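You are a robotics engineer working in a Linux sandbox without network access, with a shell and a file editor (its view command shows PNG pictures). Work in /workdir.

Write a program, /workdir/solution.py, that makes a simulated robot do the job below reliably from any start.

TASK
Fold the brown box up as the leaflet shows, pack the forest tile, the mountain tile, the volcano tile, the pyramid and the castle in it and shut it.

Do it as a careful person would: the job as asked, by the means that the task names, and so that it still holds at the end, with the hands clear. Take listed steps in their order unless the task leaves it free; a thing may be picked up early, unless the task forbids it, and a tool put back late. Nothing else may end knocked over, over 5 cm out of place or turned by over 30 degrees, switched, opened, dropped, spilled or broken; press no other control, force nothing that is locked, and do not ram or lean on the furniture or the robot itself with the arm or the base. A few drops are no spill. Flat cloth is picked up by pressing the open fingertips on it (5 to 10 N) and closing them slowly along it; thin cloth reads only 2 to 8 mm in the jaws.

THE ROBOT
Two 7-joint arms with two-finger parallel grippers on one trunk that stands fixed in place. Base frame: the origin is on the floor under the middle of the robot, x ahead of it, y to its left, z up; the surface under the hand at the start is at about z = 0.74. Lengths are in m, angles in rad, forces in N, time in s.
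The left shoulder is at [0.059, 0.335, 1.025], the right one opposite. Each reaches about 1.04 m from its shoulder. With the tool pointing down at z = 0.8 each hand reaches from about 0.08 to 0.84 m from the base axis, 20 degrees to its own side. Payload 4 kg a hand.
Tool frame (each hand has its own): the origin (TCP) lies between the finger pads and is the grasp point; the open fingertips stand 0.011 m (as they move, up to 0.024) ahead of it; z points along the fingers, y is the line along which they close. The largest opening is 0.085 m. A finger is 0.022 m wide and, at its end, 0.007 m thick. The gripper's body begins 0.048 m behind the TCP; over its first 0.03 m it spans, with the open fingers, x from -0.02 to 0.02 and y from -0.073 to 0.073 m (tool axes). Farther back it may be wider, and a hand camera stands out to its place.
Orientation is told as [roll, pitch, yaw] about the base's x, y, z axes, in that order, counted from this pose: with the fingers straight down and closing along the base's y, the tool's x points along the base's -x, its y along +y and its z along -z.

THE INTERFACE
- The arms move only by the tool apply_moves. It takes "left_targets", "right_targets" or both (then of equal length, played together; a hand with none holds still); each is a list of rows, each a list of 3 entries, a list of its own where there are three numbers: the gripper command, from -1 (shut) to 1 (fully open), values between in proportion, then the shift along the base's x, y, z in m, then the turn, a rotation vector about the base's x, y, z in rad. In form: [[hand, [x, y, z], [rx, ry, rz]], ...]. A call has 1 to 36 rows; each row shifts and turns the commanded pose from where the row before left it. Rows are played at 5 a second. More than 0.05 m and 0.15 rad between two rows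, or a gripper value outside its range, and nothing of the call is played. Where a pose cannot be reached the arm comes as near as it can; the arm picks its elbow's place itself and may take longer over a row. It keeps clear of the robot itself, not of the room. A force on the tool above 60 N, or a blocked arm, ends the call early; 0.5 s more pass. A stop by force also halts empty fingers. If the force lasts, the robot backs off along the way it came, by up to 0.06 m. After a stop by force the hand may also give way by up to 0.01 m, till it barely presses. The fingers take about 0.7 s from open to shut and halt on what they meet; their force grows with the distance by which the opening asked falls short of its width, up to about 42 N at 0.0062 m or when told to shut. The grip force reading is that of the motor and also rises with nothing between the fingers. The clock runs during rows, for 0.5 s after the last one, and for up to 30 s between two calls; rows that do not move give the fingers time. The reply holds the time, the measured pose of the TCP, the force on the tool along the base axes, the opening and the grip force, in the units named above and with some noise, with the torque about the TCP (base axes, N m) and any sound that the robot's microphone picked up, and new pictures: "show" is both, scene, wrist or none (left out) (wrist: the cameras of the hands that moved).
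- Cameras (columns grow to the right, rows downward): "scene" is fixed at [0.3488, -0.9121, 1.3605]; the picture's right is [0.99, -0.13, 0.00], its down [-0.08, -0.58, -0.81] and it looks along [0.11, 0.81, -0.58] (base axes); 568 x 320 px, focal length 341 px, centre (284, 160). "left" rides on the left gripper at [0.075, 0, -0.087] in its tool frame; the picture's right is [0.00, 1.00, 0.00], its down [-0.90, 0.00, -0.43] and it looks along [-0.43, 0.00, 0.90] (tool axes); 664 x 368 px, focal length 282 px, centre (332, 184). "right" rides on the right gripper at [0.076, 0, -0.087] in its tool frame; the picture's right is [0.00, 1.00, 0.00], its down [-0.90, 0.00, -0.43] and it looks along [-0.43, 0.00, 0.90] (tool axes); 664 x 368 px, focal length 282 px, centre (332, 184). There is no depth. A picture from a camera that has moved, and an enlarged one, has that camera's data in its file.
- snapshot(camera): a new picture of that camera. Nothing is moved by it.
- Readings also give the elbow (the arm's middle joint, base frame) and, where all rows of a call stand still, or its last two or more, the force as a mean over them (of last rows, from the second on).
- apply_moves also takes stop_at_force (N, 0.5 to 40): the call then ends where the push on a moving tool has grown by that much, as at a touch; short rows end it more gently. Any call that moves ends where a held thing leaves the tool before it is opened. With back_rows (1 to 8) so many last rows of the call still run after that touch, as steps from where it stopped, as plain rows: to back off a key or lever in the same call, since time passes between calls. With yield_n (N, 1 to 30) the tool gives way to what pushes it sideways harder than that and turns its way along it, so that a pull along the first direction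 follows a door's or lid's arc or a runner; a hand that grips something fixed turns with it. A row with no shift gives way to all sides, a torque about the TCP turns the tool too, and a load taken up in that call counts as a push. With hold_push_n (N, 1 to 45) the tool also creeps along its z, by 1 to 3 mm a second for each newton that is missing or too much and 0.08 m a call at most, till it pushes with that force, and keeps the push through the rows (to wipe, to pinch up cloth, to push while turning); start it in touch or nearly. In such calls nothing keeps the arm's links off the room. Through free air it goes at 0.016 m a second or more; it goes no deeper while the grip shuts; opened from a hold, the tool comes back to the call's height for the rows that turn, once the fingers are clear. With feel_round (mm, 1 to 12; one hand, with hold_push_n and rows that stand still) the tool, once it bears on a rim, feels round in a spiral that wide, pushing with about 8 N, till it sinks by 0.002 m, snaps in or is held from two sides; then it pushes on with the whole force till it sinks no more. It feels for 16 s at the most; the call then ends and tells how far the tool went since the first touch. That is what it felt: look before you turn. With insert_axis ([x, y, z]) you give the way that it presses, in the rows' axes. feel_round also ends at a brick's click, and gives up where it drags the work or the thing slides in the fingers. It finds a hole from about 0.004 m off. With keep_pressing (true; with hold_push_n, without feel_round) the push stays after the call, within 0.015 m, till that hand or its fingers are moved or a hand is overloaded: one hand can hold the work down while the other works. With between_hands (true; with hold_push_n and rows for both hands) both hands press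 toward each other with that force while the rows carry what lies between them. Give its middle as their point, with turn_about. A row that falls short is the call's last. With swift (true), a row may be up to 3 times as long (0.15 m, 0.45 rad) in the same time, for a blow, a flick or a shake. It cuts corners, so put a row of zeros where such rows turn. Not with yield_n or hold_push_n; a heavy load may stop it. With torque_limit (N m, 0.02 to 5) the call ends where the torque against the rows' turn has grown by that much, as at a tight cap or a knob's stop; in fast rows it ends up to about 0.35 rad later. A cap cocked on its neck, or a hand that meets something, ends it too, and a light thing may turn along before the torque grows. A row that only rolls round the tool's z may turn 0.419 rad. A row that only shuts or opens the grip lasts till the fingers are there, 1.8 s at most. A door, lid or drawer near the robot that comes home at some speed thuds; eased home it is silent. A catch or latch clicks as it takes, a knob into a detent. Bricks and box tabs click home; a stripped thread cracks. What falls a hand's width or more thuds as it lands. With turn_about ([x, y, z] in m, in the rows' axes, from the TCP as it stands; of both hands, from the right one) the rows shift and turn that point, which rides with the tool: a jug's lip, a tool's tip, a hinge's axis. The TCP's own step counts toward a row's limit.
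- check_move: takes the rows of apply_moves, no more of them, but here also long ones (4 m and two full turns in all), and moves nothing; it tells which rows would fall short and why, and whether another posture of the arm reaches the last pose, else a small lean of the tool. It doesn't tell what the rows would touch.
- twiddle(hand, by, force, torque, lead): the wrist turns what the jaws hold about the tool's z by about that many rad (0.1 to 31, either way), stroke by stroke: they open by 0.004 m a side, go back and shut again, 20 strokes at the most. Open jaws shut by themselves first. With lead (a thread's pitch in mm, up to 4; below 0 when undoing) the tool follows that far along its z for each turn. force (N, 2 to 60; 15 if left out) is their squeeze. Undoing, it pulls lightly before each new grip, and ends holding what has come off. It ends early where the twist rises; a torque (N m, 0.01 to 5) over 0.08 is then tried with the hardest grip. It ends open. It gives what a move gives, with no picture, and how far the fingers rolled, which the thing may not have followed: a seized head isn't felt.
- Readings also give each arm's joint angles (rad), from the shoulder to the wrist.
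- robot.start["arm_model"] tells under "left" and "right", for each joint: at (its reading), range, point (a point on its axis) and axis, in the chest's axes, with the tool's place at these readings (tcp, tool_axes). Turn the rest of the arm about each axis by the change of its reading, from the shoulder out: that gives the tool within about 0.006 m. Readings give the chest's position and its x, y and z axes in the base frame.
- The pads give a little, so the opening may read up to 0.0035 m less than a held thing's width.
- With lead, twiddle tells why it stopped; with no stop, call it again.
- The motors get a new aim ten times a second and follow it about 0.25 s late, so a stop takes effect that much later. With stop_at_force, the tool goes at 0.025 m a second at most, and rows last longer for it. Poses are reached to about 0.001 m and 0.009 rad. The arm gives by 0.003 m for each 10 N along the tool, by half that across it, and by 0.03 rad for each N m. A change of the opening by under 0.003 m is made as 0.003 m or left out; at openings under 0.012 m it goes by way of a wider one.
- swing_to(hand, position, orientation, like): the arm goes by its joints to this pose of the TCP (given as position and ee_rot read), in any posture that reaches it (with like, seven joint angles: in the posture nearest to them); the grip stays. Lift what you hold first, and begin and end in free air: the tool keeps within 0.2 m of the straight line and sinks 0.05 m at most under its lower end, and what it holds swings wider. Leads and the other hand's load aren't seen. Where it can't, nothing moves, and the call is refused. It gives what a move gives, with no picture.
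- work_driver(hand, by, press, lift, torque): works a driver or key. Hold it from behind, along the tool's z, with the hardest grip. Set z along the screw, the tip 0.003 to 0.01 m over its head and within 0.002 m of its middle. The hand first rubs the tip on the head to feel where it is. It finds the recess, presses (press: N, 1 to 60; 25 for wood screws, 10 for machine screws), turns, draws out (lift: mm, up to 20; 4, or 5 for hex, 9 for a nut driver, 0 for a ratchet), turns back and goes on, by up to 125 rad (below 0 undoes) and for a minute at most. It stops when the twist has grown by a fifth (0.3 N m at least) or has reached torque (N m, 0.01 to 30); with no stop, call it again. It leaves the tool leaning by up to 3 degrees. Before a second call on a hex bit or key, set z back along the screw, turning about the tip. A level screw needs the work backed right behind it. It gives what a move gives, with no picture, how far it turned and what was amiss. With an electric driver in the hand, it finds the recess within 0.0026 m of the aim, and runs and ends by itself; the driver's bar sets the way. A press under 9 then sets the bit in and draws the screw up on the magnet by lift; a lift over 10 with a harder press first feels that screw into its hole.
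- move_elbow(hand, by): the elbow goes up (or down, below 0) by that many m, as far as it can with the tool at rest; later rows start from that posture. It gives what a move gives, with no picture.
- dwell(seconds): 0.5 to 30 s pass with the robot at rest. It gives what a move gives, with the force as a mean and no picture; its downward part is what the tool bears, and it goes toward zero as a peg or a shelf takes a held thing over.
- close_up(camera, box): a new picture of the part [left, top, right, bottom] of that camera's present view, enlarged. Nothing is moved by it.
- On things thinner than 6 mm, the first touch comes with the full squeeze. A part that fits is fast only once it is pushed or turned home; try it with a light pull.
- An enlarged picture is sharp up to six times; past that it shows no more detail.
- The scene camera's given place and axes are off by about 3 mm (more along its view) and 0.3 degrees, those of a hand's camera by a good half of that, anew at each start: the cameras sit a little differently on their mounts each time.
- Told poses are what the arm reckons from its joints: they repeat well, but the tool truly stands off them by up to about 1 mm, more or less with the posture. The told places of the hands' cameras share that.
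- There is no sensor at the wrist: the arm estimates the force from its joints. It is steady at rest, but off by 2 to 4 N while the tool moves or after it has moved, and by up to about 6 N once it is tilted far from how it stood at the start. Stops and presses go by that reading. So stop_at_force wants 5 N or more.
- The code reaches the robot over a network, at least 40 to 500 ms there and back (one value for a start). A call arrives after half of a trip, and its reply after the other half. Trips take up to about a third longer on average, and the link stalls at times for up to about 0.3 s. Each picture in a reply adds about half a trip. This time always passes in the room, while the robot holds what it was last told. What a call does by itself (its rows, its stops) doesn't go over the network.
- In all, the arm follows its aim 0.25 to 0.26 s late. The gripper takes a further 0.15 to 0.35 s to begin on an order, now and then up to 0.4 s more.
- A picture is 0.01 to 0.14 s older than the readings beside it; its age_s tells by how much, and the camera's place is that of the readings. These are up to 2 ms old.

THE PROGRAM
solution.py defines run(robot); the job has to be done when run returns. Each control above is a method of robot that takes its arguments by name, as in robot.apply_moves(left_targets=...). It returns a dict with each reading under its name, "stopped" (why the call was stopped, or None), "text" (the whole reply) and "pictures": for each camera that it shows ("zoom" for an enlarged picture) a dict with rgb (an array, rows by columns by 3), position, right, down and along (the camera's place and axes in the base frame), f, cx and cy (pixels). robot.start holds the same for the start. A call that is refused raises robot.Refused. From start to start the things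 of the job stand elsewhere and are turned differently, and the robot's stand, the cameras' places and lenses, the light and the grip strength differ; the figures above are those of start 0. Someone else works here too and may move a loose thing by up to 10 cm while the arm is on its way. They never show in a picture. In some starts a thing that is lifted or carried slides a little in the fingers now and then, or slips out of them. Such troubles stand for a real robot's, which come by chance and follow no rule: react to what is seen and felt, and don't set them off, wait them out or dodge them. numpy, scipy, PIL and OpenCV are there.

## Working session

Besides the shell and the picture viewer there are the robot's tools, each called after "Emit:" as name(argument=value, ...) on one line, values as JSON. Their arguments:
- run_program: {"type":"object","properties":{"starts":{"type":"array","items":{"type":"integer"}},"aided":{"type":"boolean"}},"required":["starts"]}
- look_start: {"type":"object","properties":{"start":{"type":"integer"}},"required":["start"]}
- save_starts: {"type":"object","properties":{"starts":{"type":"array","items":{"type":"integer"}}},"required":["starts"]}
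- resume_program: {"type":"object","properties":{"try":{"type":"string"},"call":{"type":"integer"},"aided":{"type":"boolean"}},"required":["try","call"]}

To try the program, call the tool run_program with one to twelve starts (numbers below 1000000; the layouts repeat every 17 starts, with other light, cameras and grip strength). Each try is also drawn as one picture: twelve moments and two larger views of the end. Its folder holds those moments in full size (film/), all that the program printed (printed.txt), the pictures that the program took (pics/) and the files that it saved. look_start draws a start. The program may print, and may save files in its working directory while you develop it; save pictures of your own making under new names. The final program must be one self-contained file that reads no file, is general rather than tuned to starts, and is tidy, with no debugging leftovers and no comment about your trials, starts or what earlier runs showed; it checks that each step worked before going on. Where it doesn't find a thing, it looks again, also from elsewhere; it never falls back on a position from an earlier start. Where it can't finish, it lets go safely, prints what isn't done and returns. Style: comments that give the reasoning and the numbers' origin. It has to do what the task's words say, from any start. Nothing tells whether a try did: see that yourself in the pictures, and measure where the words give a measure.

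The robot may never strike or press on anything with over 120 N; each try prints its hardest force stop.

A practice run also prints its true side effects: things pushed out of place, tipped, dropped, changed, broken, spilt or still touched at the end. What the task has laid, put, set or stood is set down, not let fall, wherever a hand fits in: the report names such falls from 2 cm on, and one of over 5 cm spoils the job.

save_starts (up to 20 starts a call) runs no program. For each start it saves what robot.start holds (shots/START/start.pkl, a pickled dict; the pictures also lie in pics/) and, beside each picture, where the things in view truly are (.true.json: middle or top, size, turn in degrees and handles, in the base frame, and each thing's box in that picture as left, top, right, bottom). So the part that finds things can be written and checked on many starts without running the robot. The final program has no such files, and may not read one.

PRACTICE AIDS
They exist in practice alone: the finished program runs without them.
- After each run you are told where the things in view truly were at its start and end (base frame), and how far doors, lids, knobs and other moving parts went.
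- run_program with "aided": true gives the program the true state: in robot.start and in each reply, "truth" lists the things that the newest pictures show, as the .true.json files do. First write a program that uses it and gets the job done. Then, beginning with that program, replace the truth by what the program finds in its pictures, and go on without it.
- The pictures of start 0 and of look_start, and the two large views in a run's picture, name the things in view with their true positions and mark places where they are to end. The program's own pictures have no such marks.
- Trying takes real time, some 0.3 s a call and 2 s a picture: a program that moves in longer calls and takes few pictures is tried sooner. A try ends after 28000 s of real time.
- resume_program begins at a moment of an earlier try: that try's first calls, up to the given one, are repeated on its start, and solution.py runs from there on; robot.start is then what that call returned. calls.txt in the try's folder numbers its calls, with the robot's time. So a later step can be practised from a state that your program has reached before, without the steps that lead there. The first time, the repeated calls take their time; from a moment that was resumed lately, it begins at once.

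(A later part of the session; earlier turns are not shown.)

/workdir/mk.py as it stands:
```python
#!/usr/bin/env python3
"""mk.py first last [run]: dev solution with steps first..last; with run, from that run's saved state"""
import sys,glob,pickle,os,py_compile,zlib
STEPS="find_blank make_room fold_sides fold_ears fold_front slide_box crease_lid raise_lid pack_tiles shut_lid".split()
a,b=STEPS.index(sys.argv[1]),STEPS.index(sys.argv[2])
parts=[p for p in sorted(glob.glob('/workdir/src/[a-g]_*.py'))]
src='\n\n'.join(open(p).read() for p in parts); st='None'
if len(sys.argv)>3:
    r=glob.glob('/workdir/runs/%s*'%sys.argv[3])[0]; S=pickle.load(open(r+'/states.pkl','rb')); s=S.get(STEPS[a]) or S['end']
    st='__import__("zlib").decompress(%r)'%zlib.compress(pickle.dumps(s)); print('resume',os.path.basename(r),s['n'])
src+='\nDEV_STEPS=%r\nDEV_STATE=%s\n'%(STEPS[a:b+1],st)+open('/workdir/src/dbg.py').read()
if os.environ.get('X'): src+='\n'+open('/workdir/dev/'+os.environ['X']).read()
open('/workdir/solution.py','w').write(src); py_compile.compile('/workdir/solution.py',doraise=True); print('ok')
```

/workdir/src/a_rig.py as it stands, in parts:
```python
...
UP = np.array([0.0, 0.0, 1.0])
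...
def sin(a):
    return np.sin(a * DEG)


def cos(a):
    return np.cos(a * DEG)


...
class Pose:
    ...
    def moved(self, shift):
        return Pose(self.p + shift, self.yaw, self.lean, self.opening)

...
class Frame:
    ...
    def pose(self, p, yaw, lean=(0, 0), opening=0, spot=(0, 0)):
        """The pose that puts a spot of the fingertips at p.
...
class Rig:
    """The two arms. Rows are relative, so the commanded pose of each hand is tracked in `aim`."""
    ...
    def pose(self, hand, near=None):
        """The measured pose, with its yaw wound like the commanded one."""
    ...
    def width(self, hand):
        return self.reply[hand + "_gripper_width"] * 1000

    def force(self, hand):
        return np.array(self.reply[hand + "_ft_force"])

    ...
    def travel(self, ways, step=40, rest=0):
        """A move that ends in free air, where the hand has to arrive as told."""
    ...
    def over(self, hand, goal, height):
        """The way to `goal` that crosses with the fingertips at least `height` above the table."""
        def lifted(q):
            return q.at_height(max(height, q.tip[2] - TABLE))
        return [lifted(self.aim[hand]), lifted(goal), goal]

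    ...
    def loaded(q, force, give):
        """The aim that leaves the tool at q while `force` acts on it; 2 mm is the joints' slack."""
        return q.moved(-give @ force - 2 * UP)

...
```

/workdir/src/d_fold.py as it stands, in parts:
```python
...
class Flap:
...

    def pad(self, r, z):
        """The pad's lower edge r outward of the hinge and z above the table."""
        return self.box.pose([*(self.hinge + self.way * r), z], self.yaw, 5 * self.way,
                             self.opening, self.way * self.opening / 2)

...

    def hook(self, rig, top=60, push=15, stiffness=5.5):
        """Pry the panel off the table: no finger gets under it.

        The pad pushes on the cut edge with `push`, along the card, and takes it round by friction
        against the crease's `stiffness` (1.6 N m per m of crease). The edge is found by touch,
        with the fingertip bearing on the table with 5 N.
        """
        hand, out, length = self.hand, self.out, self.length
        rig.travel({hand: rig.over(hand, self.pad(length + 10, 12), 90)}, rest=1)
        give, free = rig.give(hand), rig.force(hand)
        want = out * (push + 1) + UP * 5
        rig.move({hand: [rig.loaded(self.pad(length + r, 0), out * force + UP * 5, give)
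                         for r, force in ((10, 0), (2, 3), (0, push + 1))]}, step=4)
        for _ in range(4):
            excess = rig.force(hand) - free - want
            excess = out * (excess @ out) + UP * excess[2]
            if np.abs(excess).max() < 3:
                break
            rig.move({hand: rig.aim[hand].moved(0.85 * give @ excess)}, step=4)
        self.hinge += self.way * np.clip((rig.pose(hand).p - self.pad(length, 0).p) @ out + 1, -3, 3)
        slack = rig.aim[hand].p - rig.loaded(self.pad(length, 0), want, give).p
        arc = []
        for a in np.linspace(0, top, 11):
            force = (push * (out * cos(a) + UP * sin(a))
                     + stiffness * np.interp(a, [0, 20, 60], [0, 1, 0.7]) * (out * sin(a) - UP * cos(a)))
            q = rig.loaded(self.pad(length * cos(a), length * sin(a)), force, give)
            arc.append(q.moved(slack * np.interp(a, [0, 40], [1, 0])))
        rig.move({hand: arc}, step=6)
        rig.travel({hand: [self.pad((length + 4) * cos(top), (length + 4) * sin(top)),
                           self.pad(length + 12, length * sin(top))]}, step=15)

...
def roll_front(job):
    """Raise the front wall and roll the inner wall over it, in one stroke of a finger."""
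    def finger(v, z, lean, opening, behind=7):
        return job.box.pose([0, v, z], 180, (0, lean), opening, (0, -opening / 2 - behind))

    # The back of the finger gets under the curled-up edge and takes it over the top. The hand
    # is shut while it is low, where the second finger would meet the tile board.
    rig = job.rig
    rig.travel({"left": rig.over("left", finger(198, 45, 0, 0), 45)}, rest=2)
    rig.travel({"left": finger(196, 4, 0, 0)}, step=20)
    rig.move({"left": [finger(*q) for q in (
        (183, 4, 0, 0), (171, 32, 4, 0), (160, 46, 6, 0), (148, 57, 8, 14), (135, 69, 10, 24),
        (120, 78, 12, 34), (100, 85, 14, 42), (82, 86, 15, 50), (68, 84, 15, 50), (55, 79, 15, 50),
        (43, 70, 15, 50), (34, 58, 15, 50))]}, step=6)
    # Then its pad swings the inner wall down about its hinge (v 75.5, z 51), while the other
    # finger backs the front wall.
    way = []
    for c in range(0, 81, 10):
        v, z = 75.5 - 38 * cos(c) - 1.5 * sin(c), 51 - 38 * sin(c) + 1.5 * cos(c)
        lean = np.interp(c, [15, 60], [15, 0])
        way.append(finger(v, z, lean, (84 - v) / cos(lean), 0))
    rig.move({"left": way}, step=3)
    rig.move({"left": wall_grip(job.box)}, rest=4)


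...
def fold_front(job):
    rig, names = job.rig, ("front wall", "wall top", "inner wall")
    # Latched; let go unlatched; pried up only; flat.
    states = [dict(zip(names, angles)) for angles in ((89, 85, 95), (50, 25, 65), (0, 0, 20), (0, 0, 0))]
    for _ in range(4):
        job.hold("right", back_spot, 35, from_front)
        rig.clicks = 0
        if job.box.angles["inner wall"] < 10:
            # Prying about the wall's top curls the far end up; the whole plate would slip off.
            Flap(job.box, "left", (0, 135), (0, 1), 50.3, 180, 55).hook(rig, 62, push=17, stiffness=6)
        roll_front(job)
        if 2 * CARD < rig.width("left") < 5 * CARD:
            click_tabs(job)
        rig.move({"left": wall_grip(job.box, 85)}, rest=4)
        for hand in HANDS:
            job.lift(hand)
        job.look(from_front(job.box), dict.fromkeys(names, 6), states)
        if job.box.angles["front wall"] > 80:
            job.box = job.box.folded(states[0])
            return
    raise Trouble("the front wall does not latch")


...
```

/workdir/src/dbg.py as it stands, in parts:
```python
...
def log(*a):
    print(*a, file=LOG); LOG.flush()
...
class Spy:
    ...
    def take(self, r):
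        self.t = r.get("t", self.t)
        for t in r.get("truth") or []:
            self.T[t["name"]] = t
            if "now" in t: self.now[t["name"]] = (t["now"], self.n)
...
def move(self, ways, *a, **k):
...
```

Emit:
run_program(starts=[51,54,62,67], aided=true)

```text
start 51: the program ran to its end; ended at 442 s after 202 calls; force stops 0; side effects: none; picture: runs/065_start51/film.png
truly, at the start (base frame, m): brown box middle [0.485, -0.185, 0.741], turned -180.0 degrees; forest tile middle [0.307, 0.087, 0.756], turned -167.0 degrees; brown box inside top [0.485, -0.186, 0.743], turned -180.0 degrees; mountain tile middle [0.39, 0.106, 0.756], turned -167.0 degrees; volcano tile middle [0.473, 0.124, 0.756], turned -167.0 degrees; pyramid middle [0.329, 0.174, 0.756], turned -167.0 degrees; castle middle [0.417, 0.194, 0.756], turned -167.0 degrees; flannel middle [0.576, 0.351, 0.756], its own corners [[0.692, 0.4, 0.741], [0.628, 0.317, 0.741], [0.497, 0.282, 0.741], [0.502, 0.431, 0.741]], 33% lying open; brown box back wall middle [0.485, -0.291, 0.741], turned to -0.0 degrees (shut 90.0, open 0.0); brown box left side middle [0.606, -0.184, 0.741], turned to 0.0 degrees (shut 90.0, open 0.0); brown box front wall middle [0.485, -0.078, 0.741], turned to -0.0 degrees (shut 90.0, open 0.0); box leaflet middle [0.749, -0.215, 0.873], turned -84.0 degrees; brown box left back ear middle [0.606, -0.29, 0.741], turned to 0.0 degrees (shut 90.0, open 0.0); brown box right side middle [0.364, -0.185, 0.741], turned to 0.0 degrees (shut 90.0, open 0.0); brown box wall top middle [0.485, -0.05, 0.741], turned to -0.0 degrees (shut 90.0, open 0.0); brown box left front ear middle [0.606, -0.077, 0.741], turned to -0.0 degrees (shut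 90.0, open 0.0)
truly, at the end (base frame, m): brown box middle [0.44, -0.149, 0.741], turned -171.0 degrees; forest tile middle [0.307, 0.087, 0.756], turned -167.0 degrees; brown box inside top [0.44, -0.15, 0.743], turned -171.0 degrees; mountain tile middle [0.39, 0.106, 0.756], turned -167.0 degrees; volcano tile middle [0.473, 0.124, 0.756], turned -167.0 degrees; pyramid middle [0.329, 0.174, 0.756], turned -167.0 degrees; castle middle [0.417, 0.194, 0.756], turned -167.0 degrees; brown box inner wall middle [0.425, -0.056, 0.801], turned to 39.9 degrees (shut 90.0, open 0.0); brown box wall top middle [0.422, -0.037, 0.782], turned to 50.0 degrees (shut 90.0, open 0.0); brown box front wall middle [0.424, -0.052, 0.76], turned to 49.9 degrees (shut 90.0, open 0.0); brown box left front ear middle [0.494, -0.059, 0.767], turned to 85.9 degrees (shut 90.0, open 0.0); brown box right front ear middle [0.36, -0.08, 0.767], turned to 85.8 degrees (shut 90.0, open 0.0); brown box lid middle [0.472, -0.353, 0.742], turned to -0.0 degrees (shut 90.0, open 0.0); brown box left side middle [0.536, -0.133, 0.766], turned to 87.5 degrees (shut 90.0, open 0.0); brown box right side middle [0.344, -0.164, 0.766], turned to 88.3 degrees (shut 90.0, open 0.0); brown box left back ear middle [0.521, -0.217, 0.767], turned to 85.7 degrees (shut 90.0, open 0.0)
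truly, parts that move: brown box back wall turns from 90 (shut) to 0 (open) degrees: -0 at the start, -0 to 0.4 on the way, 0 at the end; brown box left side turns from 90 (shut) to 0 (open) degrees: 0 at the start, 0 to 145.8 on the way, 87.5 at the end; brown box front wall turns from 90 (shut) to 0 (open) degrees: -0 at the start, -0.2 to 90.5 on the way, 49.9 at the end; brown box left back ear turns from 90 (shut) to 0 (open) degrees: 0 at the start, -27 to 148.1 on the way, 85.7 at the end; brown box right side turns from 90 (shut) to 0 (open) degrees: 0 at the start, 0 to 147.1 on the way, 88.3 at the end; brown box wall top turns from 90 (shut) to 0 (open) degrees: -0 at the start, -0.1 to 93.7 on the way, 50 at the end; brown box left front ear turns from 90 (shut) to 0 (open) degrees: -0 at the start, -27 to 148 on the way, 85.9 at the end; brown box right back ear turns from 90 (shut) to 0 (open) degrees: 0 at the start, -29.5 to 148.3 on the way, 85.9 at the end
  MISHAP #176 the box is not to be seen @run/attempt/fold_front/look/look
  MISHAP #187 the box is not to be seen @attempt/fold_front/hold/look/look
  MISHAP #198 the box is not to be seen @attempt/fold_front/hold/look/look
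FAILED in fold_front #202 Trouble('the box is not to be seen')

start 54: the program ran to its end; ended at 990 s after 431 calls; force stops 0; side effects: none; picture: runs/065_start54/film.png
truly, at the start (base frame, m): brown box middle [0.468, -0.114, 0.741], turned 145.0 degrees; forest tile middle [0.541, 0.226, 0.756], turned 10.0 degrees; brown box inside top [0.467, -0.115, 0.743], turned 145.0 degrees; mountain tile middle [0.457, 0.212, 0.756], turned 10.0 degrees; volcano tile middle [0.373, 0.197, 0.756], turned 10.0 degrees; pyramid middle [0.515, 0.141, 0.756], turned 10.0 degrees; castle middle [0.426, 0.125, 0.756], turned 10.0 degrees; brown box left side middle [0.567, -0.183, 0.741], turned to 0.0 degrees (shut 90.0, open 0.0); brown box front wall middle [0.528, -0.027, 0.741], turned to -0.0 degrees (shut 90.0, open 0.0); brown box left front ear middle [0.628, -0.094, 0.741], turned to -0.0 degrees (shut 90.0, open 0.0); brown box wall top middle [0.544, -0.004, 0.741], turned to -0.0 degrees (shut 90.0, open 0.0); brown box left back ear middle [0.507, -0.27, 0.741], turned to 0.0 degrees (shut 90.0, open 0.0); brown box back wall middle [0.407, -0.201, 0.741], turned to -0.0 degrees (shut 90.0, open 0.0); brown box inner wall middle [0.56, 0.019, 0.741], turned to -0.0 degrees (shut 90.0, open 0.0); brown box right side middle [0.368, -0.045, 0.741], turned to 0.0 degrees (shut 90.0, open 0.0); brown box right front ear middle [0.429, 0.043, 0.741], turned to -0.0 degrees (shut 90.0, open 0.0)
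truly, at the end (base frame, m): brown box middle [0.502, -0.133, 0.741], turned -177.0 degrees; brown box lid flap middle [0.498, -0.048, 0.792], turned to 52.8 degrees (shut 90.0, open 0.0); brown box wall top middle [0.498, -0.054, 0.791], turned to 81.5 degrees (shut 90.0, open 0.0); brown box lid middle [0.503, -0.138, 0.798], turned to 84.1 degrees (shut 90.0, open 0.0); brown box right lid wing middle [0.41, -0.138, 0.78], turned to 87.5 degrees (shut 90.0, open 0.0); brown box front wall middle [0.498, -0.051, 0.766], turned to 89.5 degrees (shut 90.0, open 0.0); brown box back wall middle [0.507, -0.214, 0.766], turned to 89.9 degrees (shut 90.0, open 0.0); brown box left lid wing middle [0.595, -0.128, 0.78], turned to 87.5 degrees (shut 90.0, open 0.0); brown box right side middle [0.406, -0.138, 0.766], turned to 88.9 degrees (shut 90.0, open 0.0); brown box left side middle [0.599, -0.128, 0.766], turned to 88.9 degrees (shut 90.0, open 0.0); brown box left front ear middle [0.566, -0.051, 0.767], turned to 89.6 degrees (shut 90.0, open 0.0); brown box right back ear middle [0.437, -0.215, 0.766], turned to 89.6 degrees (shut 90.0, open 0.0); box leaflet middle [0.819, -0.141, 0.873], turned -102.0 degrees; tile board middle [0.464, 0.172, 0.743], turned 100.0 degrees
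truly, parts that move: brown box left side turns from 90 (shut) to 0 (open) degrees: 0 at the start, 0 to 146.5 on the way, 88.9 at the end; brown box front wall turns from 90 (shut) to 0 (open) degrees: -0 at the start, -0.2 to 90.6 on the way, 89.5 at the end; brown box left front ear turns from 90 (shut) to 0 (open) degrees: -0 at the start, -27.9 to 147.6 on the way, 89.6 at the end; brown box wall top turns from 90 (shut) to 0 (open) degrees: -0 at the start, -0.1 to 82.4 on the way, 81.5 at the end; brown box left back ear turns from 90 (shut) to 0 (open) degrees: 0 at the start, -27.9 to 147.7 on the way, 89.6 at the end; brown box back wall turns from 90 (shut) to 0 (open) degrees: -0 at the start, -0.8 to 90.5 on the way, 89.9 at the end; brown box inner wall turns from 90 (shut) to 0 (open) degrees: -0 at the start, -0 to 128.6 on the way, 97.6 at the end; brown box right side turns from 90 (shut) to 0 (open) degrees: 0 at the start, 0 to 148.9 on the way, 88.9 at the end
  MISHAP #366 a wing of the lid did not go in @_run_code/<module>/run/attempt/shut_lid
done t=989 fw 90 wt 82 iw 98 bw 90 lid 84 flap 53 fs 89 ffe 90 fbe 90 fW 88 ns 89 nfe 90 nbe 91 nW 88

start 62: the program ran to its end; ended at 629 s after 313 calls; force stops 2, the hardest at 65 N; side effects: none; picture: runs/065_start62/film.png
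truly, at the start (base frame, m): brown box middle [0.515, -0.268, 0.741], turned -144.0 degrees; forest tile middle [0.482, 0.046, 0.756], turned -171.0 degrees; brown box inside top [0.516, -0.269, 0.743], turned -144.0 degrees; mountain tile middle [0.566, 0.059, 0.756], turned -171.0 degrees; volcano tile middle [0.65, 0.072, 0.756], turned -171.0 degrees; pyramid middle [0.509, 0.131, 0.756], turned -171.0 degrees; castle middle [0.598, 0.145, 0.756], turned -171.0 degrees; brown box back wall middle [0.577, -0.354, 0.741], turned to -0.0 degrees (shut 90.0, open 0.0); brown box left side middle [0.613, -0.197, 0.741], turned to 0.0 degrees (shut 90.0, open 0.0); brown box left back ear middle [0.675, -0.283, 0.741], turned to 0.0 degrees (shut 90.0, open 0.0); brown box front wall middle [0.453, -0.182, 0.741], turned to -0.0 degrees (shut 90.0, open 0.0); brown box left front ear middle [0.55, -0.11, 0.741], turned to -0.0 degrees (shut 90.0, open 0.0); tile board middle [0.56, 0.098, 0.743], turned -81.0 degrees; brown box right side middle [0.417, -0.339, 0.741], turned to 0.0 degrees (shut 90.0, open 0.0); brown box wall top middle [0.436, -0.159, 0.741], turned to -0.0 degrees (shut 90.0, open 0.0); brown box right back ear middle [0.479, -0.425, 0.741], turned to 0.0 degrees (shut 90.0, open 0.0)
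truly, at the end (base frame, m): brown box middle [0.481, -0.227, 0.742], turned -179.0 degrees; forest tile middle [0.482, 0.046, 0.756], turned -171.0 degrees; brown box inside top [0.481, -0.229, 0.743], turned -179.0 degrees; pyramid middle [0.509, 0.131, 0.756], turned -171.0 degrees; brown box inner wall middle [0.479, -0.108, 0.782], turned to 42.4 degrees (shut 90.0, open 0.0); brown box left front ear middle [0.548, -0.146, 0.767], turned to 85.6 degrees (shut 90.0, open 0.0); brown box right front ear middle [0.412, -0.148, 0.767], turned to 86.0 degrees (shut 90.0, open 0.0); brown box wall top middle [0.479, -0.098, 0.757], turned to 61.0 degrees (shut 90.0, open 0.0); brown box front wall middle [0.479, -0.122, 0.748], turned to 14.8 degrees (shut 90.0, open 0.0); brown box lid middle [0.484, -0.435, 0.741], turned to 0.0 degrees (shut 90.0, open 0.0); brown box left side middle [0.579, -0.226, 0.766], turned to 87.5 degrees (shut 90.0, open 0.0); brown box right side middle [0.384, -0.229, 0.766], turned to 89.0 degrees (shut 90.0, open 0.0); brown box left back ear middle [0.552, -0.307, 0.767], turned to 85.3 degrees (shut 90.0, open 0.0); brown box right back ear middle [0.413, -0.309, 0.766], turned to 85.9 degrees (shut 90.0, open 0.0); brown box back wall middle [0.483, -0.334, 0.742], turned to -0.0 degrees (shut 90.0, open 0.0); brown box left lid wing middle [0.595, -0.436, 0.742], turned to 0.1 degrees (shut 90.0, open 0.0)
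truly, parts that move: brown box back wall turns from 90 (shut) to 0 (open) degrees: -0 at the start, -0 to 0.3 on the way, -0 at the end; brown box left side turns from 90 (shut) to 0 (open) degrees: 0 at the start, 0 to 146.6 on the way, 87.5 at the end; brown box left back ear turns from 90 (shut) to 0 (open) degrees: 0 at the start, -27.9 to 147.6 on the way, 85.3 at the end; brown box front wall turns from 90 (shut) to 0 (open) degrees: -0 at the start, -0.2 to 90.5 on the way, 14.8 at the end; brown box left front ear turns from 90 (shut) to 0 (open) degrees: -0 at the start, -27.9 to 147.4 on the way, 85.6 at the end; brown box right side turns from 90 (shut) to 0 (open) degrees: 0 at the start, 0 to 149.1 on the way, 89 at the end; brown box wall top turns from 90 (shut) to 0 (open) degrees: -0 at the start, -0.2 to 105.5 on the way, 61 at the end; brown box right back ear turns from 90 (shut) to 0 (open) degrees: 0 at the start, -38.4 to 148.6 on the way, 85.9 at the end
  MISHAP #200 the box is not to be seen @run/attempt/fold_front/look/look
  MISHAP #242 the box is not to be seen @run/attempt/fold_front/look/look
  MISHAP #309 the box is not to be seen @run/attempt/fold_front/look/look
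FAILED in fold_front #313 Trouble('the box is not to be seen')

start 67: the program ran to its end; ended at 937 s after 418 calls; force stops 0; side effects: none; picture: runs/065_start67/film.png
truly, at the start (base frame, m): brown box middle [0.392, -0.079, 0.741], turned 164.0 degrees; forest tile middle [0.336, 0.368, 0.756], turned 73.0 degrees; brown box inside top [0.392, -0.081, 0.743], turned 164.0 degrees; mountain tile middle [0.311, 0.287, 0.756], turned 73.0 degrees; volcano tile middle [0.287, 0.205, 0.756], turned 73.0 degrees; pyramid middle [0.401, 0.307, 0.756], turned 73.0 degrees; castle middle [0.375, 0.22, 0.756], turned 73.0 degrees; flannel middle [0.576, 0.45, 0.756], its own corners [[0.692, 0.5, 0.741], [0.628, 0.417, 0.741], [0.498, 0.381, 0.741], [0.502, 0.531, 0.741]], 33% lying open; brown box front wall middle [0.421, 0.023, 0.741], turned to -0.0 degrees (shut 90.0, open 0.0); brown box right side middle [0.276, -0.046, 0.741], turned to 0.0 degrees (shut 90.0, open 0.0); brown box wall top middle [0.429, 0.05, 0.741], turned to -0.0 degrees (shut 90.0, open 0.0); brown box right front ear middle [0.305, 0.057, 0.741], turned to -0.0 degrees (shut 90.0, open 0.0); brown box inner wall middle [0.436, 0.076, 0.741], turned to 0.0 degrees (shut 90.0, open 0.0); brown box back wall middle [0.363, -0.181, 0.741], turned to -0.0 degrees (shut 90.0, open 0.0); brown box left side middle [0.509, -0.112, 0.741], turned to 0.0 degrees (shut 90.0, open 0.0); brown box right back ear middle [0.247, -0.148, 0.741], turned to 0.0 degrees (shut 90.0, open 0.0)
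truly, at the end (base frame, m): brown box middle [0.479, 0.017, 0.741], turned -177.0 degrees; brown box inside top [0.479, 0.015, 0.743], turned -177.0 degrees; brown box wall top middle [0.475, 0.095, 0.791], turned to 81.0 degrees (shut 90.0, open 0.0); brown box lid middle [0.479, 0.012, 0.787], turned to 92.0 degrees (shut 90.0, open 0.0); brown box inner wall middle [0.475, 0.091, 0.767], turned to 98.1 degrees (shut 90.0, open 0.0); brown box front wall middle [0.475, 0.098, 0.766], turned to 89.5 degrees (shut 90.0, open 0.0); brown box back wall middle [0.483, -0.065, 0.766], turned to 90.5 degrees (shut 90.0, open 0.0); brown box lid flap middle [0.475, 0.086, 0.764], turned to 94.3 degrees (shut 90.0, open 0.0); brown box right lid wing middle [0.386, 0.01, 0.768], turned to 87.8 degrees (shut 90.0, open 0.0); brown box right side middle [0.382, 0.012, 0.766], turned to 89.5 degrees (shut 90.0, open 0.0); brown box left lid wing middle [0.571, 0.019, 0.768], turned to 87.8 degrees (shut 90.0, open 0.0); brown box left side middle [0.575, 0.021, 0.766], turned to 89.5 degrees (shut 90.0, open 0.0); brown box left front ear middle [0.542, 0.098, 0.766], turned to 89.6 degrees (shut 90.0, open 0.0); brown box right back ear middle [0.413, -0.065, 0.766], turned to 90.0 degrees (shut 90.0, open 0.0); box leaflet middle [0.768, -0.089, 0.873], turned -85.0 degrees; tile board middle [0.35, 0.275, 0.743], turned 163.0 degrees
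truly, parts that move: brown box front wall turns from 90 (shut) to 0 (open) degrees: -0 at the start, -0.2 to 90.6 on the way, 89.5 at the end; brown box right side turns from 90 (shut) to 0 (open) degrees: 0 at the start, 0 to 146.7 on the way, 89.5 at the end; brown box wall top turns from 90 (shut) to 0 (open) degrees: -0 at the start, -0.2 to 81.7 on the way, 81 at the end; brown box right front ear turns from 90 (shut) to 0 (open) degrees: -0 at the start, -27.9 to 149 on the way, 89.6 at the end; brown box inner wall turns from 90 (shut) to 0 (open) degrees: 0 at the start, 0 to 128 on the way, 98.1 at the end; brown box back wall turns from 90 (shut) to 0 (open) degrees: -0 at the start, -0.8 to 90.5 on the way, 90.5 at the end; brown box left side turns from 90 (shut) to 0 (open) degrees: 0 at the start, 0 to 146.6 on the way, 89.5 at the end; brown box right back ear turns from 90 (shut) to 0 (open) degrees: 0 at the start, -27.9 to 147.9 on the way, 90 at the end
  MISHAP #373 a wing of the lid did not go in @_run_code/<module>/run/attempt/shut_lid
done t=936 fw 90 wt 81 iw 98 bw 90 lid 92 flap 94 fs 90 ffe 90 fbe 90 fW 88 ns 89 nfe 90 nbe 90 nW 88
```

```bash
cd /workdir && cat > L <<'E'
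#!/bin/bash
# L run [from-pattern [to-pattern]]: the run's log without the settled hinges (A=1 keeps them)
f=$(ls -d /workdir/runs/$1* | tail -1)/log.txt
F='s/ (fw|wt|iw|fs|ns|ffe|fbe|nfe|nbe) -?[0-9]+\/[-0-9?]+//g'; [ -n "$A" ] && F='s/ (ffe|fbe|nfe|nbe) -?[0-9]+\/[-0-9?]+//g'
sed -n "/${2:-==}/,${3:+/$3/}$([ -z "$3" ] && echo '$')p" $f | sed -E "$F" | grep -v "changed by as much" | grep -v '^    *~\|^    [a-z]\|^  File' | cut -c1-200
E
A=1 ./L 065_start51 "== fold_front" "MISHAP"; echo; A=1 ./L 065_start62 "== fold_front" "MISHAP"; echo;  A=1 ./L 065_start54 "== fold_front" "== slide"; A=1 ./L 065_start67 "== fold_front" "== slide"
```

```text
== fold_front #133 t=299
     #135 l F[-1.5  9.8  5.8] e[-0.5  6.7  1.8] w56.3
     #136 l F[-2.2 14.2  3.8] e[-1.  10.2 -0.1] w56.8
     #137 l F[-2.2 15.4  4.3] e[-1.2 11.3 -0.1] w56.8
     #138 l F[-0.8 11.5  9. ] e[0.7 7.6 3.7] w56.8
  look #152 [ 442.  -146.9    9. ] err [-0.   1.1 -0. ] fw 4/? wt 1/3 iw 20/17 fs 89/87 ns 90/88
  look #154 [ 441.7 -146.8    9. ] err [-0.3  1.2  0. ] fw 4/? wt 1/3 iw 20/17 fs 89/87 ns 90/88
     #157 r F[ 0.7 -0.9 24.9] e[ 3.9 -0.1 10.4] w0.0
     #158 r F[ 0.8 -0.1 34.6] e[ 5.  -0.  14.4] w0.0
  look #159 [ 441.7 -146.9    9. ] err [-0.3  1.1 -0. ] fw 4/? wt 1/? iw 20/17 fs 89/87 ns 90/88
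     #163 l F[0.5 1.1 3.8] e[-1.1 -0.2  2.7] w51.3
     #164 l F[ 0.6 -3.8  9.1] e[-0.4 -3.3  5. ] w20.5
     #165 l F[ 1.7 -6.1  7. ] e[ 0.1 -4.6  5. ] w18.5
      fit 0.38
      fit 0.24
      fit 0.00
      fit 0.43
      fit 0.00
      fit 0.00
  look #176 [ 441.7 -146.9    9. ] err [ 1.7  2.1 -0. ] fw 4/50 wt 1/50 iw 20/40 fs 89/88 ns 90/88
  MISHAP #176 the box is not to be seen @run/attempt/fold_front/look/look

== fold_front #140 t=307
     #142 l F[-0.2 14.7  5.8] e[ 3.1 10.6  1.8] w57.2
     #143 l F[ 0.  16.9  5.2] e[ 3.6 12.6  0.9] w57.6
     #144 l F[-0.7  9.9 10.2] e[4.  7.  6.2] w56.8
     #149 l F[0.  1.1 4.6] e[ 0.2 -0.8  3.6] w51.1
     #150 l F[-0.3  0.2  5.3] e[ 1.1 -0.8  4.8] w20.3
     #151 l F[-1.   0.   4.6] e[ 1.2 -2.8  4.8] w18.4
      fit 0.39
      fit 0.17
      fit 0.56
      fit 0.57
  look #163 [ 488.9 -241.7    0.7] err [-0.1 -3.7 -0.3] fw 49/50 wt 26/47 iw 65/40 fs 89/88 ns 85/89
      fit 0.40
      fit 0.39
      fit 0.56
      fit 0.56
  look #170 [ 489.6 -242.1    0.9] err [ 0.6 -4.1 -0.1] fw 49/50 wt 26/47 iw 65/40 fs 89/88 ns 85/89
     #173 r F[-2.3  2.4 27. ] e[ 3.1  0.5 11.3] w0.0
     #174 r F[-2.3  2.  33.8] e[ 4.3  0.5 15. ] w0.0
      fit 0.39
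      fit 0.39
      fit 0.58
      fit 0.58
  look #180 [ 489.4 -242.     0.7] err [ 0.4 -4.  -0.3] fw 49/50 wt 26/47 iw 65/40 fs 89/88 ns 85/89
     #184 l F[-3.2  3.7 10.2] e[1.5 0.4 7.6] w51.1
   #185 stopped in row 18 (left hand): the held thing left the tool; the commanded pose is now the measured one
     #186 l F[  2.9 -15.1  30.7] e[  2.9 -17.6  28.7] w18.8
     #186 l F[  2.9 -15.1  30.7] e[  2.9 -17.6  28.7] w18.8
   #187 stopped in row 5 (left hand): the held thing left the tool; the commanded pose is now the measured one
     #188 r F[ 1.1  5.7 30.5] e[ 5.2  1.1 14.8] w0.0
     #189 l F[ -2.3 -12.2  32.1] e[  2.5 -16.2  28.6] w0.0
     #189 l F[ -2.3 -12.2  32.1] e[  2.5 -16.2  28.6] w0.0
     #190 l F[ -0.1 -11.8  22. ] e[  0.7 -11.7  18. ] w78.8
      fit 0.00
      fit 0.46
      fit 0.00
      fit 0.00
      fit 0.00
      fit 0.00
  look #200 [ 489.4 -242.     0.7] err [  3.4 -18.   -0.3] fw 49/40 wt 26/47 iw 65/42 fs 89/88 ns 85/89
  MISHAP #200 the box is not to be seen @run/attempt/fold_front/look/look

== fold_front #144 t=344
     #146 l F[ 1.9 12.5 10.2] e[2.5 7.9 1.7] w57.6
     #147 l F[ 2.4 16.5 10.4] e[ 3.1 10.5  0. ] w58.8
     #148 l F[ 2.6 15.7 12. ] e[3.7 8.7 3.3] w58.3
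     #151 l F[1.8 1.5 3.2] e[ 0.8  0.5 -2.8] w0.0
     #154 l F[3.3 3.7 8.3] e[-0.2 -1.8  3.5] w52.4
     #155 l F[ 4.9 -1.2  9.5] e[-0.  -2.8  4. ] w19.2
     #156 l F[3.6 0.  6.7] e[-0.  -2.7  2.8] w13.2
     #162 r F[ 1.  -1.2 21.1] e[2.2 0.2 8.5] w0.0
     #163 r F[ 1.9 -1.2 26.8] e[ 2.6  0.4 10.8] w0.0
   #165 heard: click, click
      fit 0.36
      fit 0.33
      fit 0.45
      fit 0.45
      fit 0.71
      fit 0.71
  look #177 [ 470.1 -147.3   -0.2] err [-0.9 -0.3 -0.2] fw 90/90 wt 85/82 iw 95/97 fs 92/89 ns 90/89
== slide_box #177 t=417
== fold_front #143 t=332
     #145 l F[-0.8 15.6  9. ] e[-0.7  7.7  2.2] w58.0
     #146 l F[-1.7 18.2  4.2] e[-1.5 10.2 -1. ] w58.4
     #147 l F[ 0.5 13.6 10. ] e[1.  6.5 4.8] w58.0
     #154 l F[-1.  -1.7  4.8] e[ 1.7 -2.1  4.7] w19.2
     #161 r F[ 0.2 -0.3 23.4] e[2.9 1.5 9.8] w0.0
     #162 r F[-1.7 -0.6 29.8] e[ 3.4  2.1 12.2] w0.0
   #164 heard: click, click
      fit 0.60
      fit 0.60
  look #172 [434.2 -98.3  -0.6] err [-2.8 -2.3  0.4] fw 90/90 wt 85/82 iw 95/97 fs 89/? ns 88/?
== slide_box #172 t=397
```

```bash
cd /workdir && cat > dev/x2.py <<'E'
# trace the front plate's hinges through hook and roll
def fr(rig, msg):
    r = rig.robot; r.take(r.r.snapshot(camera="scene")); r.n += 1
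    a = [r.now.get("brown box " + n, (np.nan, 0)) for n in ("front wall", "wall top", "inner wall")]
    log("  T", msg, [round(x) if k >= r.n - 1 else "?" for x, k in a], rig.force("left"), "w%.0f" % rig.width("left"))
_mv2 = Rig.move
def mv2(self, ways, step=40, rest=1, *a, **k):
    if list(ways) == ["left"] and isinstance(ways["left"], list) and len(ways["left"]) >= 9 and not k:
        W = ways["left"]; n = 2 if len(W) == 11 else 1 if len(W) == 12 else 3
        for i in range(0, len(W), n):
            r = _mv2(self, {"left": W[i:i + n]}, step, 0); fr(self, "%d/%d" % (min(i + n, len(W)), len(W)))
        return r
    return _mv2(self, ways, step, rest, *a, **k)
Rig.move = mv2
_roll = roll_front
def roll_front(job):
    fr(job.rig, "hooked"); _roll(job); fr(job.rig, "pinch"); raise KeyboardInterrupt if 0 else ZeroDivisionError
E
X=x2.py ./mk.py fold_front fold_front 065_start62
```

```text
resume 065_start62 140
ok
```

Emit:
resume_program(try="065_start62", call=140, aided=true)

```text
start 62: the program ran to its end; ended at 357 s after 54 calls; force stops 0; side effects: tile box is still touched; tile box front is still touched; tile box inner is still touched; picture: runs/066_start62/film.png
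truly, at the start (base frame, m): brown box middle [0.515, -0.268, 0.741], turned -144.0 degrees; forest tile middle [0.482, 0.046, 0.756], turned -171.0 degrees; brown box inside top [0.516, -0.269, 0.743], turned -144.0 degrees; mountain tile middle [0.566, 0.059, 0.756], turned -171.0 degrees; volcano tile middle [0.65, 0.072, 0.756], turned -171.0 degrees; pyramid middle [0.509, 0.131, 0.756], turned -171.0 degrees; castle middle [0.598, 0.145, 0.756], turned -171.0 degrees; brown box back wall middle [0.577, -0.354, 0.741], turned to -0.0 degrees (shut 90.0, open 0.0); brown box left side middle [0.613, -0.197, 0.741], turned to 0.0 degrees (shut 90.0, open 0.0); brown box left back ear middle [0.675, -0.283, 0.741], turned to 0.0 degrees (shut 90.0, open 0.0); brown box front wall middle [0.453, -0.182, 0.741], turned to -0.0 degrees (shut 90.0, open 0.0); brown box left front ear middle [0.55, -0.11, 0.741], turned to -0.0 degrees (shut 90.0, open 0.0); tile board middle [0.56, 0.098, 0.743], turned -81.0 degrees; brown box right side middle [0.417, -0.339, 0.741], turned to 0.0 degrees (shut 90.0, open 0.0); brown box wall top middle [0.436, -0.159, 0.741], turned to -0.0 degrees (shut 90.0, open 0.0); brown box right back ear middle [0.479, -0.425, 0.741], turned to 0.0 degrees (shut 90.0, open 0.0)
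truly, at the end (base frame, m): brown box middle [0.493, -0.239, 0.741], turned -179.0 degrees; forest tile middle [0.482, 0.046, 0.756], turned -171.0 degrees; brown box inside top [0.493, -0.241, 0.743], turned -179.0 degrees; mountain tile middle [0.566, 0.059, 0.756], turned -171.0 degrees; volcano tile middle [0.65, 0.072, 0.756], turned -171.0 degrees; pyramid middle [0.509, 0.131, 0.756], turned -171.0 degrees; castle middle [0.598, 0.145, 0.756], turned -171.0 degrees; brown box wall top middle [0.492, -0.16, 0.791], turned to 89.9 degrees (shut 90.0, open 0.0); brown box inner wall middle [0.492, -0.172, 0.768], turned to 72.2 degrees (shut 90.0, open 0.0); brown box front wall middle [0.492, -0.157, 0.766], turned to 88.7 degrees (shut 90.0, open 0.0); brown box back wall middle [0.495, -0.346, 0.742], turned to 0.2 degrees (shut 90.0, open 0.0); brown box left front ear middle [0.559, -0.16, 0.766], turned to 89.5 degrees (shut 90.0, open 0.0); brown box right back ear middle [0.425, -0.32, 0.766], turned to 86.1 degrees (shut 90.0, open 0.0); brown box left back ear middle [0.563, -0.319, 0.766], turned to 85.5 degrees (shut 90.0, open 0.0); brown box right side middle [0.397, -0.241, 0.766], turned to 89.9 degrees (shut 90.0, open 0.0); brown box left side middle [0.59, -0.238, 0.766], turned to 89.9 degrees (shut 90.0, open 0.0)
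truly, parts that move: brown box back wall turns from 90 (shut) to 0 (open) degrees: -0 at the start, -0 to 0.3 on the way, 0.2 at the end; brown box left side turns from 90 (shut) to 0 (open) degrees: 0 at the start, 0 to 146.6 on the way, 89.9 at the end; brown box left back ear turns from 90 (shut) to 0 (open) degrees: 0 at the start, -27.9 to 147.6 on the way, 85.5 at the end; brown box front wall turns from 90 (shut) to 0 (open) degrees: -0 at the start, -0.1 to 90.5 on the way, 88.7 at the end; brown box left front ear turns from 90 (shut) to 0 (open) degrees: -0 at the start, -27.9 to 147.4 on the way, 89.5 at the end; brown box right side turns from 90 (shut) to 0 (open) degrees: 0 at the start, 0 to 149.1 on the way, 89.9 at the end; brown box wall top turns from 90 (shut) to 0 (open) degrees: -0 at the start, -0.2 to 97.4 on the way, 89.9 at the end; brown box right back ear turns from 90 (shut) to 0 (open) degrees: 0 at the start, -38.4 to 148.6 on the way, 86.1 at the end
FAILED in fold_front #194 ZeroDivisionError()
```

```bash
cd /workdir && ./L 066 | grep "  T "
```

```text
  T 2/11 [1, 3, 2] [-0.8 13.8 -0.3] w57
  T 4/11 [1, 9, 9] [-0.9 15.9  2.8] w57
  T 6/11 [1, 14, 14] [-0.6 14.8  3.1] w57
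  T 8/11 [0, 21, 18] [ 0.6 13.7  4.1] w57
  T 10/11 [0, 23, 29] [-0.7 13.3  9. ] w57
  T 11/11 [0, 23, 36] [-0.3 11.8 10.4] w57
  T hooked [0, 6, 13] [-0.2  0.7 -0.4] w55
  T 1/12 [0, 6, 12] [-3.1  9.1  2.7] w0
  T 2/12 [5, 17, 28] [-1.   3.3  0.6] w0
  T 3/12 [14, 20, 31] [-0.4  4.1 -0.9] w0
  T 4/12 [20, 23, 35] [-1.2  1.9 -0.6] w14
  T 5/12 [34, 22, 31] [-0.1  2.8  0. ] w23
  T 6/12 [47, 20, 28] [ 0.1  1.8 -0.4] w34
  T 7/12 [61, 19, 27] [-1.1  2.2  0.3] w42
  T 8/12 [72, 18, 27] [0.1 0.8 1.3] w50
  T 9/12 [82, 18, 27] [0.6 0.4 2.8] w50
  T 10/12 [90, 19, 27] [-0.7  1.8  3.6] w50
  T 11/12 [90, 29, 35] [-0.3  0.3  4.4] w51
  T 12/12 [90, 45, 36] [-0.9  1.3  4. ] w51
  T 3/9 [90, 77, 32] [ 1.7 -0.3  3.5] w47
  T 6/9 [89, 97, 38] [-1.9  2.1  7.1] w33
  T 9/9 [89, 96, 64] [-1.6  1.9  8. ] w21
  T pinch [89, 90, 72] [-0.2 -1.6  4.9] w20
```

```bash
cd /workdir && python3 - <<'E'
p='src/d_fold.py'; s=open(p).read()
s=s.replace('''    def pad(self, r, z):
        """The pad's lower edge r outward of the hinge and z above the table."""
        return self.box.pose([*(self.hinge + self.way * r), z], self.yaw, 5 * self.way,''','''    def pad(self, r, z, lean=5):
        """The pad's lower edge r outward of the hinge and z above the table."""
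        return self.box.pose([*(self.hinge + self.way * r), z], self.yaw, lean * self.way,''')
s=s.replace("def hook(self, rig, top=60, push=15, stiffness=5.5):","def hook(self, rig, top=60, push=15, stiffness=5.5, more=0, lean=5):")
s=s.replace('''        with the fingertip bearing on the table with 5 N.
''','''        with the fingertip bearing on the table with 5 N. Once the edge is up, the push may grow
        by `more` and the hand come over to `lean`.
''')
s=s.replace('''            force = (push * (out * cos(a) + UP * sin(a))''','''            force = ((push + np.interp(a, [10, 25], [0, more])) * (out * cos(a) + UP * sin(a))''')
s=s.replace('''            q = rig.loaded(self.pad(length * cos(a), length * sin(a)), force, give)
            arc.append(q.moved(slack * np.interp(a, [0, 40], [1, 0])))''','''            q = self.pad(length * cos(a), length * sin(a), np.interp(a, [20, top], [5, lean]))
            arc.append(rig.loaded(q, force, give).moved(slack * np.interp(a, [0, 40], [1, 0])))''')
s=s.replace('''(length + 4) * sin(top)),
''','''(length + 4) * sin(top), lean),
''')
s=s.replace(".hook(rig, 62, push=17, stiffness=6)",".hook(rig, 75, push=17, stiffness=6, more=11, lean=-20)")
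open(p,'w').write(s)
E
X=x2.py ./mk.py fold_front fold_front 065_start62
```

```text
resume 065_start62 140
ok
```

Emit:
resume_program(try="065_start62", call=140, aided=true)

```text
start 62: the program ran to its end; ended at 354 s after 51 calls; force stops 0; side effects: tile box is still touched; picture: runs/067_start62/film.png
truly, at the start (base frame, m): brown box middle [0.515, -0.268, 0.741], turned -144.0 degrees; forest tile middle [0.482, 0.046, 0.756], turned -171.0 degrees; brown box inside top [0.516, -0.269, 0.743], turned -144.0 degrees; mountain tile middle [0.566, 0.059, 0.756], turned -171.0 degrees; volcano tile middle [0.65, 0.072, 0.756], turned -171.0 degrees; pyramid middle [0.509, 0.131, 0.756], turned -171.0 degrees; castle middle [0.598, 0.145, 0.756], turned -171.0 degrees; brown box back wall middle [0.577, -0.354, 0.741], turned to -0.0 degrees (shut 90.0, open 0.0); brown box left side middle [0.613, -0.197, 0.741], turned to 0.0 degrees (shut 90.0, open 0.0); brown box left back ear middle [0.675, -0.283, 0.741], turned to 0.0 degrees (shut 90.0, open 0.0); brown box front wall middle [0.453, -0.182, 0.741], turned to -0.0 degrees (shut 90.0, open 0.0); brown box left front ear middle [0.55, -0.11, 0.741], turned to -0.0 degrees (shut 90.0, open 0.0); tile board middle [0.56, 0.098, 0.743], turned -81.0 degrees; brown box right side middle [0.417, -0.339, 0.741], turned to 0.0 degrees (shut 90.0, open 0.0); brown box wall top middle [0.436, -0.159, 0.741], turned to -0.0 degrees (shut 90.0, open 0.0); brown box right back ear middle [0.479, -0.425, 0.741], turned to 0.0 degrees (shut 90.0, open 0.0)
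truly, at the end (base frame, m): brown box middle [0.492, -0.241, 0.741], turned -179.0 degrees; forest tile middle [0.482, 0.046, 0.756], turned -171.0 degrees; brown box inside top [0.492, -0.242, 0.743], turned -179.0 degrees; brown box front wall middle [0.491, -0.134, 0.741], turned to -0.0 degrees (shut 90.0, open 0.0); brown box back wall middle [0.494, -0.347, 0.742], turned to 0.3 degrees (shut 90.0, open 0.0); brown box wall top middle [0.49, -0.106, 0.742], turned to 0.6 degrees (shut 90.0, open 0.0); brown box left front ear middle [0.559, -0.159, 0.767], turned to 85.4 degrees (shut 90.0, open 0.0); brown box right back ear middle [0.424, -0.322, 0.766], turned to 86.1 degrees (shut 90.0, open 0.0); brown box right front ear middle [0.424, -0.161, 0.766], turned to 86.0 degrees (shut 90.0, open 0.0); brown box left back ear middle [0.563, -0.32, 0.767], turned to 85.5 degrees (shut 90.0, open 0.0); brown box inner wall middle [0.49, -0.083, 0.754], turned to 31.4 degrees (shut 90.0, open 0.0); brown box right side middle [0.396, -0.242, 0.766], turned to 89.6 degrees (shut 90.0, open 0.0); brown box left side middle [0.59, -0.239, 0.766], turned to 88.0 degrees (shut 90.0, open 0.0); brown box lid middle [0.495, -0.448, 0.742], turned to -0.3 degrees (shut 90.0, open 0.0); brown box right lid wing middle [0.385, -0.453, 0.742], turned to 0.1 degrees (shut 90.0, open 0.0); brown box left lid wing middle [0.606, -0.449, 0.742], turned to 0.1 degrees (shut 90.0, open 0.0)
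truly, parts that move: brown box back wall turns from 90 (shut) to 0 (open) degrees: -0 at the start, -0 to 0.3 on the way, 0.3 at the end; brown box left side turns from 90 (shut) to 0 (open) degrees: 0 at the start, 0 to 88 on the way, 88 at the end; brown box left back ear turns from 90 (shut) to 0 (open) degrees: 0 at the start, 0 to 85.5 on the way, 85.5 at the end; brown box front wall turns from 90 (shut) to 0 (open) degrees: -0 at the start, -0.2 to 6.8 on the way, -0 at the end; brown box left front ear turns from 90 (shut) to 0 (open) degrees: -0 at the start, -0 to 85.5 on the way, 85.4 at the end; brown box right side turns from 90 (shut) to 0 (open) degrees: 0 at the start, 0 to 89.6 on the way, 89.6 at the end; brown box wall top turns from 90 (shut) to 0 (open) degrees: -0 at the start, -0.1 to 14.7 on the way, 0.6 at the end; brown box right back ear turns from 90 (shut) to 0 (open) degrees: 0 at the start, 0 to 86.2 on the way, 86.1 at the end
FAILED in fold_front #191 ZeroDivisionError()
```

```bash
cd /workdir && ./L 067 | grep "  T "
```

```text
  T 2/11 [1, 3, 3] [-1.2 14.9  1.6] w57
  T 4/11 [0, 12, 12] [-1.4 18.8  4.7] w58
  T 6/11 [0, 15, 21] [ 0.2 18.6  7. ] w58
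  T 8/11 [0, 11, 39] [ 0.7 16.4 11.6] w58
  T 10/11 [0, 8, 58] [ 2.8 12.1 13.9] w58
  T 11/11 [0, 5, 66] [ 2.6 11.  16. ] w58
  T hooked [0, 0, 31] [-0.8 -0.6 -0.2] w55
  T 1/12 [0, 0, 31] [-0.4  2.4  1.6] w0
  T 2/12 [7, 4, 42] [ 0.3  1.1 -0.9] w0
  T 3/12 [0, 1, 31] [0.2 0.3 0.3] w0
  T 4/12 [0, 1, 31] [0.1 0.4 0.3] w14
  T 5/12 [0, 1, 31] [-0.7  0.2  0.7] w24
  T 6/12 [0, 1, 31] [-0.3  0.7  0.4] w34
  T 7/12 [0, 1, 31] [-0.5  1.4  0.4] w42
  T 8/12 [0, 1, 31] [-0.7  1.2 -0.2] w50
  T 9/12 [0, 1, 31] [-0.2  1.2  0.9] w50
  T 10/12 [0, 1, 31] [-0.1  0.1  0.6] w50
  T 11/12 [0, 1, 31] [-1.   0.8  0.4] w50
  T 12/12 [0, 1, 31] [-0.4  0.6  0.3] w50
  T 3/9 [0, 1, 31] [-0.6  0.5  0.5] w46
  T 6/9 [0, 1, 31] [ 0.3 -0.2 -1.3] w34
  T 9/9 [0, 1, 31] [-1.  -0.3  1.2] w16
  T pinch [0, 1, 31] [-0.5 -0.9 -0.4] w0
```

```bash
cd /workdir && python3 - <<'E'
p='src/d_fold.py'; s=open(p).read()
old=s[s.index("    # The back of the finger gets under the curled-up edge"):s.index("    # Then its pad swings the inner wall down")]
s=s.replace(old,'''    # The back of the finger gets under the curled-up edge and takes it over the top, 15 mm from
    # that edge. The hand is shut while it is low, where the second finger would meet the board.
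    rig = job.rig
    rig.travel({"left": rig.over("left", finger(205, 45, 25, 0), 45)}, rest=2)
    rig.travel({"left": finger(188, 9, 25, 0)}, step=20)
    rig.move({"left": [finger(*q) for q in (
        (177, 9, 25, 0), (164, 29, 25, 0), (144, 50, 25, 0), (132, 62, 23, 10), (115, 74, 20, 24),
        (97, 81, 17, 38), (77, 83, 15, 50), (66, 82, 15, 50), (55, 79, 15, 50), (47, 72, 15, 50),
        (40, 65, 15, 50), (34, 58, 15, 50))]}, step=6)
''')
s=s.replace(".hook(rig, 75, push=17",".hook(rig, 66, push=17")
open(p,'w').write(s)
E
X=x2.py ./mk.py fold_front fold_front 065_start62
```

```text
resume 065_start62 140
ok
```

Emit:
resume_program(try="065_start62", call=140, aided=true)

```text
start 62: the program ran to its end; ended at 355 s after 53 calls; force stops 0; side effects: tile box is still touched; tile box front is still touched; tile box inner is still touched; picture: runs/068_start62/film.png
truly, at the start (base frame, m): brown box middle [0.515, -0.268, 0.741], turned -144.0 degrees; forest tile middle [0.482, 0.046, 0.756], turned -171.0 degrees; brown box inside top [0.516, -0.269, 0.743], turned -144.0 degrees; mountain tile middle [0.566, 0.059, 0.756], turned -171.0 degrees; volcano tile middle [0.65, 0.072, 0.756], turned -171.0 degrees; pyramid middle [0.509, 0.131, 0.756], turned -171.0 degrees; castle middle [0.598, 0.145, 0.756], turned -171.0 degrees; brown box back wall middle [0.577, -0.354, 0.741], turned to -0.0 degrees (shut 90.0, open 0.0); brown box left side middle [0.613, -0.197, 0.741], turned to 0.0 degrees (shut 90.0, open 0.0); brown box left back ear middle [0.675, -0.283, 0.741], turned to 0.0 degrees (shut 90.0, open 0.0); brown box front wall middle [0.453, -0.182, 0.741], turned to -0.0 degrees (shut 90.0, open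 0.0); brown box left front ear middle [0.55, -0.11, 0.741], turned to -0.0 degrees (shut 90.0, open 0.0); tile board middle [0.56, 0.098, 0.743], turned -81.0 degrees; brown box right side middle [0.417, -0.339, 0.741], turned to 0.0 degrees (shut 90.0, open 0.0); brown box wall top middle [0.436, -0.159, 0.741], turned to -0.0 degrees (shut 90.0, open 0.0); brown box right back ear middle [0.479, -0.425, 0.741], turned to 0.0 degrees (shut 90.0, open 0.0)
truly, at the end (base frame, m): brown box middle [0.492, -0.24, 0.741], turned -179.0 degrees; forest tile middle [0.482, 0.046, 0.756], turned -171.0 degrees; brown box inside top [0.492, -0.242, 0.743], turned -179.0 degrees; brown box wall top middle [0.491, -0.161, 0.793], turned to 45.1 degrees (shut 90.0, open 0.0); brown box inner wall middle [0.491, -0.167, 0.771], turned to 126.7 degrees (shut 90.0, open 0.0); brown box front wall middle [0.491, -0.159, 0.766], turned to 90.6 degrees (shut 90.0, open 0.0); brown box back wall middle [0.494, -0.346, 0.741], turned to 0.2 degrees (shut 90.0, open 0.0); brown box left front ear middle [0.559, -0.161, 0.767], turned to 90.0 degrees (shut 90.0, open 0.0); brown box right back ear middle [0.424, -0.321, 0.766], turned to 86.1 degrees (shut 90.0, open 0.0); brown box right front ear middle [0.424, -0.163, 0.766], turned to 90.0 degrees (shut 90.0, open 0.0); brown box left back ear middle [0.563, -0.319, 0.766], turned to 85.4 degrees (shut 90.0, open 0.0); brown box right side middle [0.396, -0.241, 0.766], turned to 89.3 degrees (shut 90.0, open 0.0); brown box lid middle [0.496, -0.447, 0.742], turned to -0.2 degrees (shut 90.0, open 0.0); brown box right lid wing middle [0.385, -0.452, 0.742], turned to 0.1 degrees (shut 90.0, open 0.0); brown box left lid wing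 middle [0.607, -0.448, 0.742], turned to 0.1 degrees (shut 90.0, open 0.0); brown box lid flap middle [0.498, -0.544, 0.742], turned to 0.0 degrees (shut 90.0, open 0.0)
truly, parts that move: brown box back wall turns from 90 (shut) to 0 (open) degrees: -0 at the start, -0 to 0.3 on the way, 0.2 at the end; brown box left side turns from 90 (shut) to 0 (open) degrees: 0 at the start, 0 to 88.9 on the way, 88.9 at the end; brown box left back ear turns from 90 (shut) to 0 (open) degrees: 0 at the start, 0 to 85.5 on the way, 85.4 at the end; brown box front wall turns from 90 (shut) to 0 (open) degrees: -0 at the start, -0.2 to 90.6 on the way, 90.6 at the end; brown box left front ear turns from 90 (shut) to 0 (open) degrees: -0 at the start, -0 to 90.1 on the way, 90 at the end; brown box right side turns from 90 (shut) to 0 (open) degrees: 0 at the start, 0 to 89.6 on the way, 89.3 at the end; brown box wall top turns from 90 (shut) to 0 (open) degrees: -0 at the start, -0.1 to 45.1 on the way, 45.1 at the end; brown box right back ear turns from 90 (shut) to 0 (open) degrees: 0 at the start, 0 to 86.2 on the way, 86.1 at the end
FAILED in fold_front #193 ZeroDivisionError()
```

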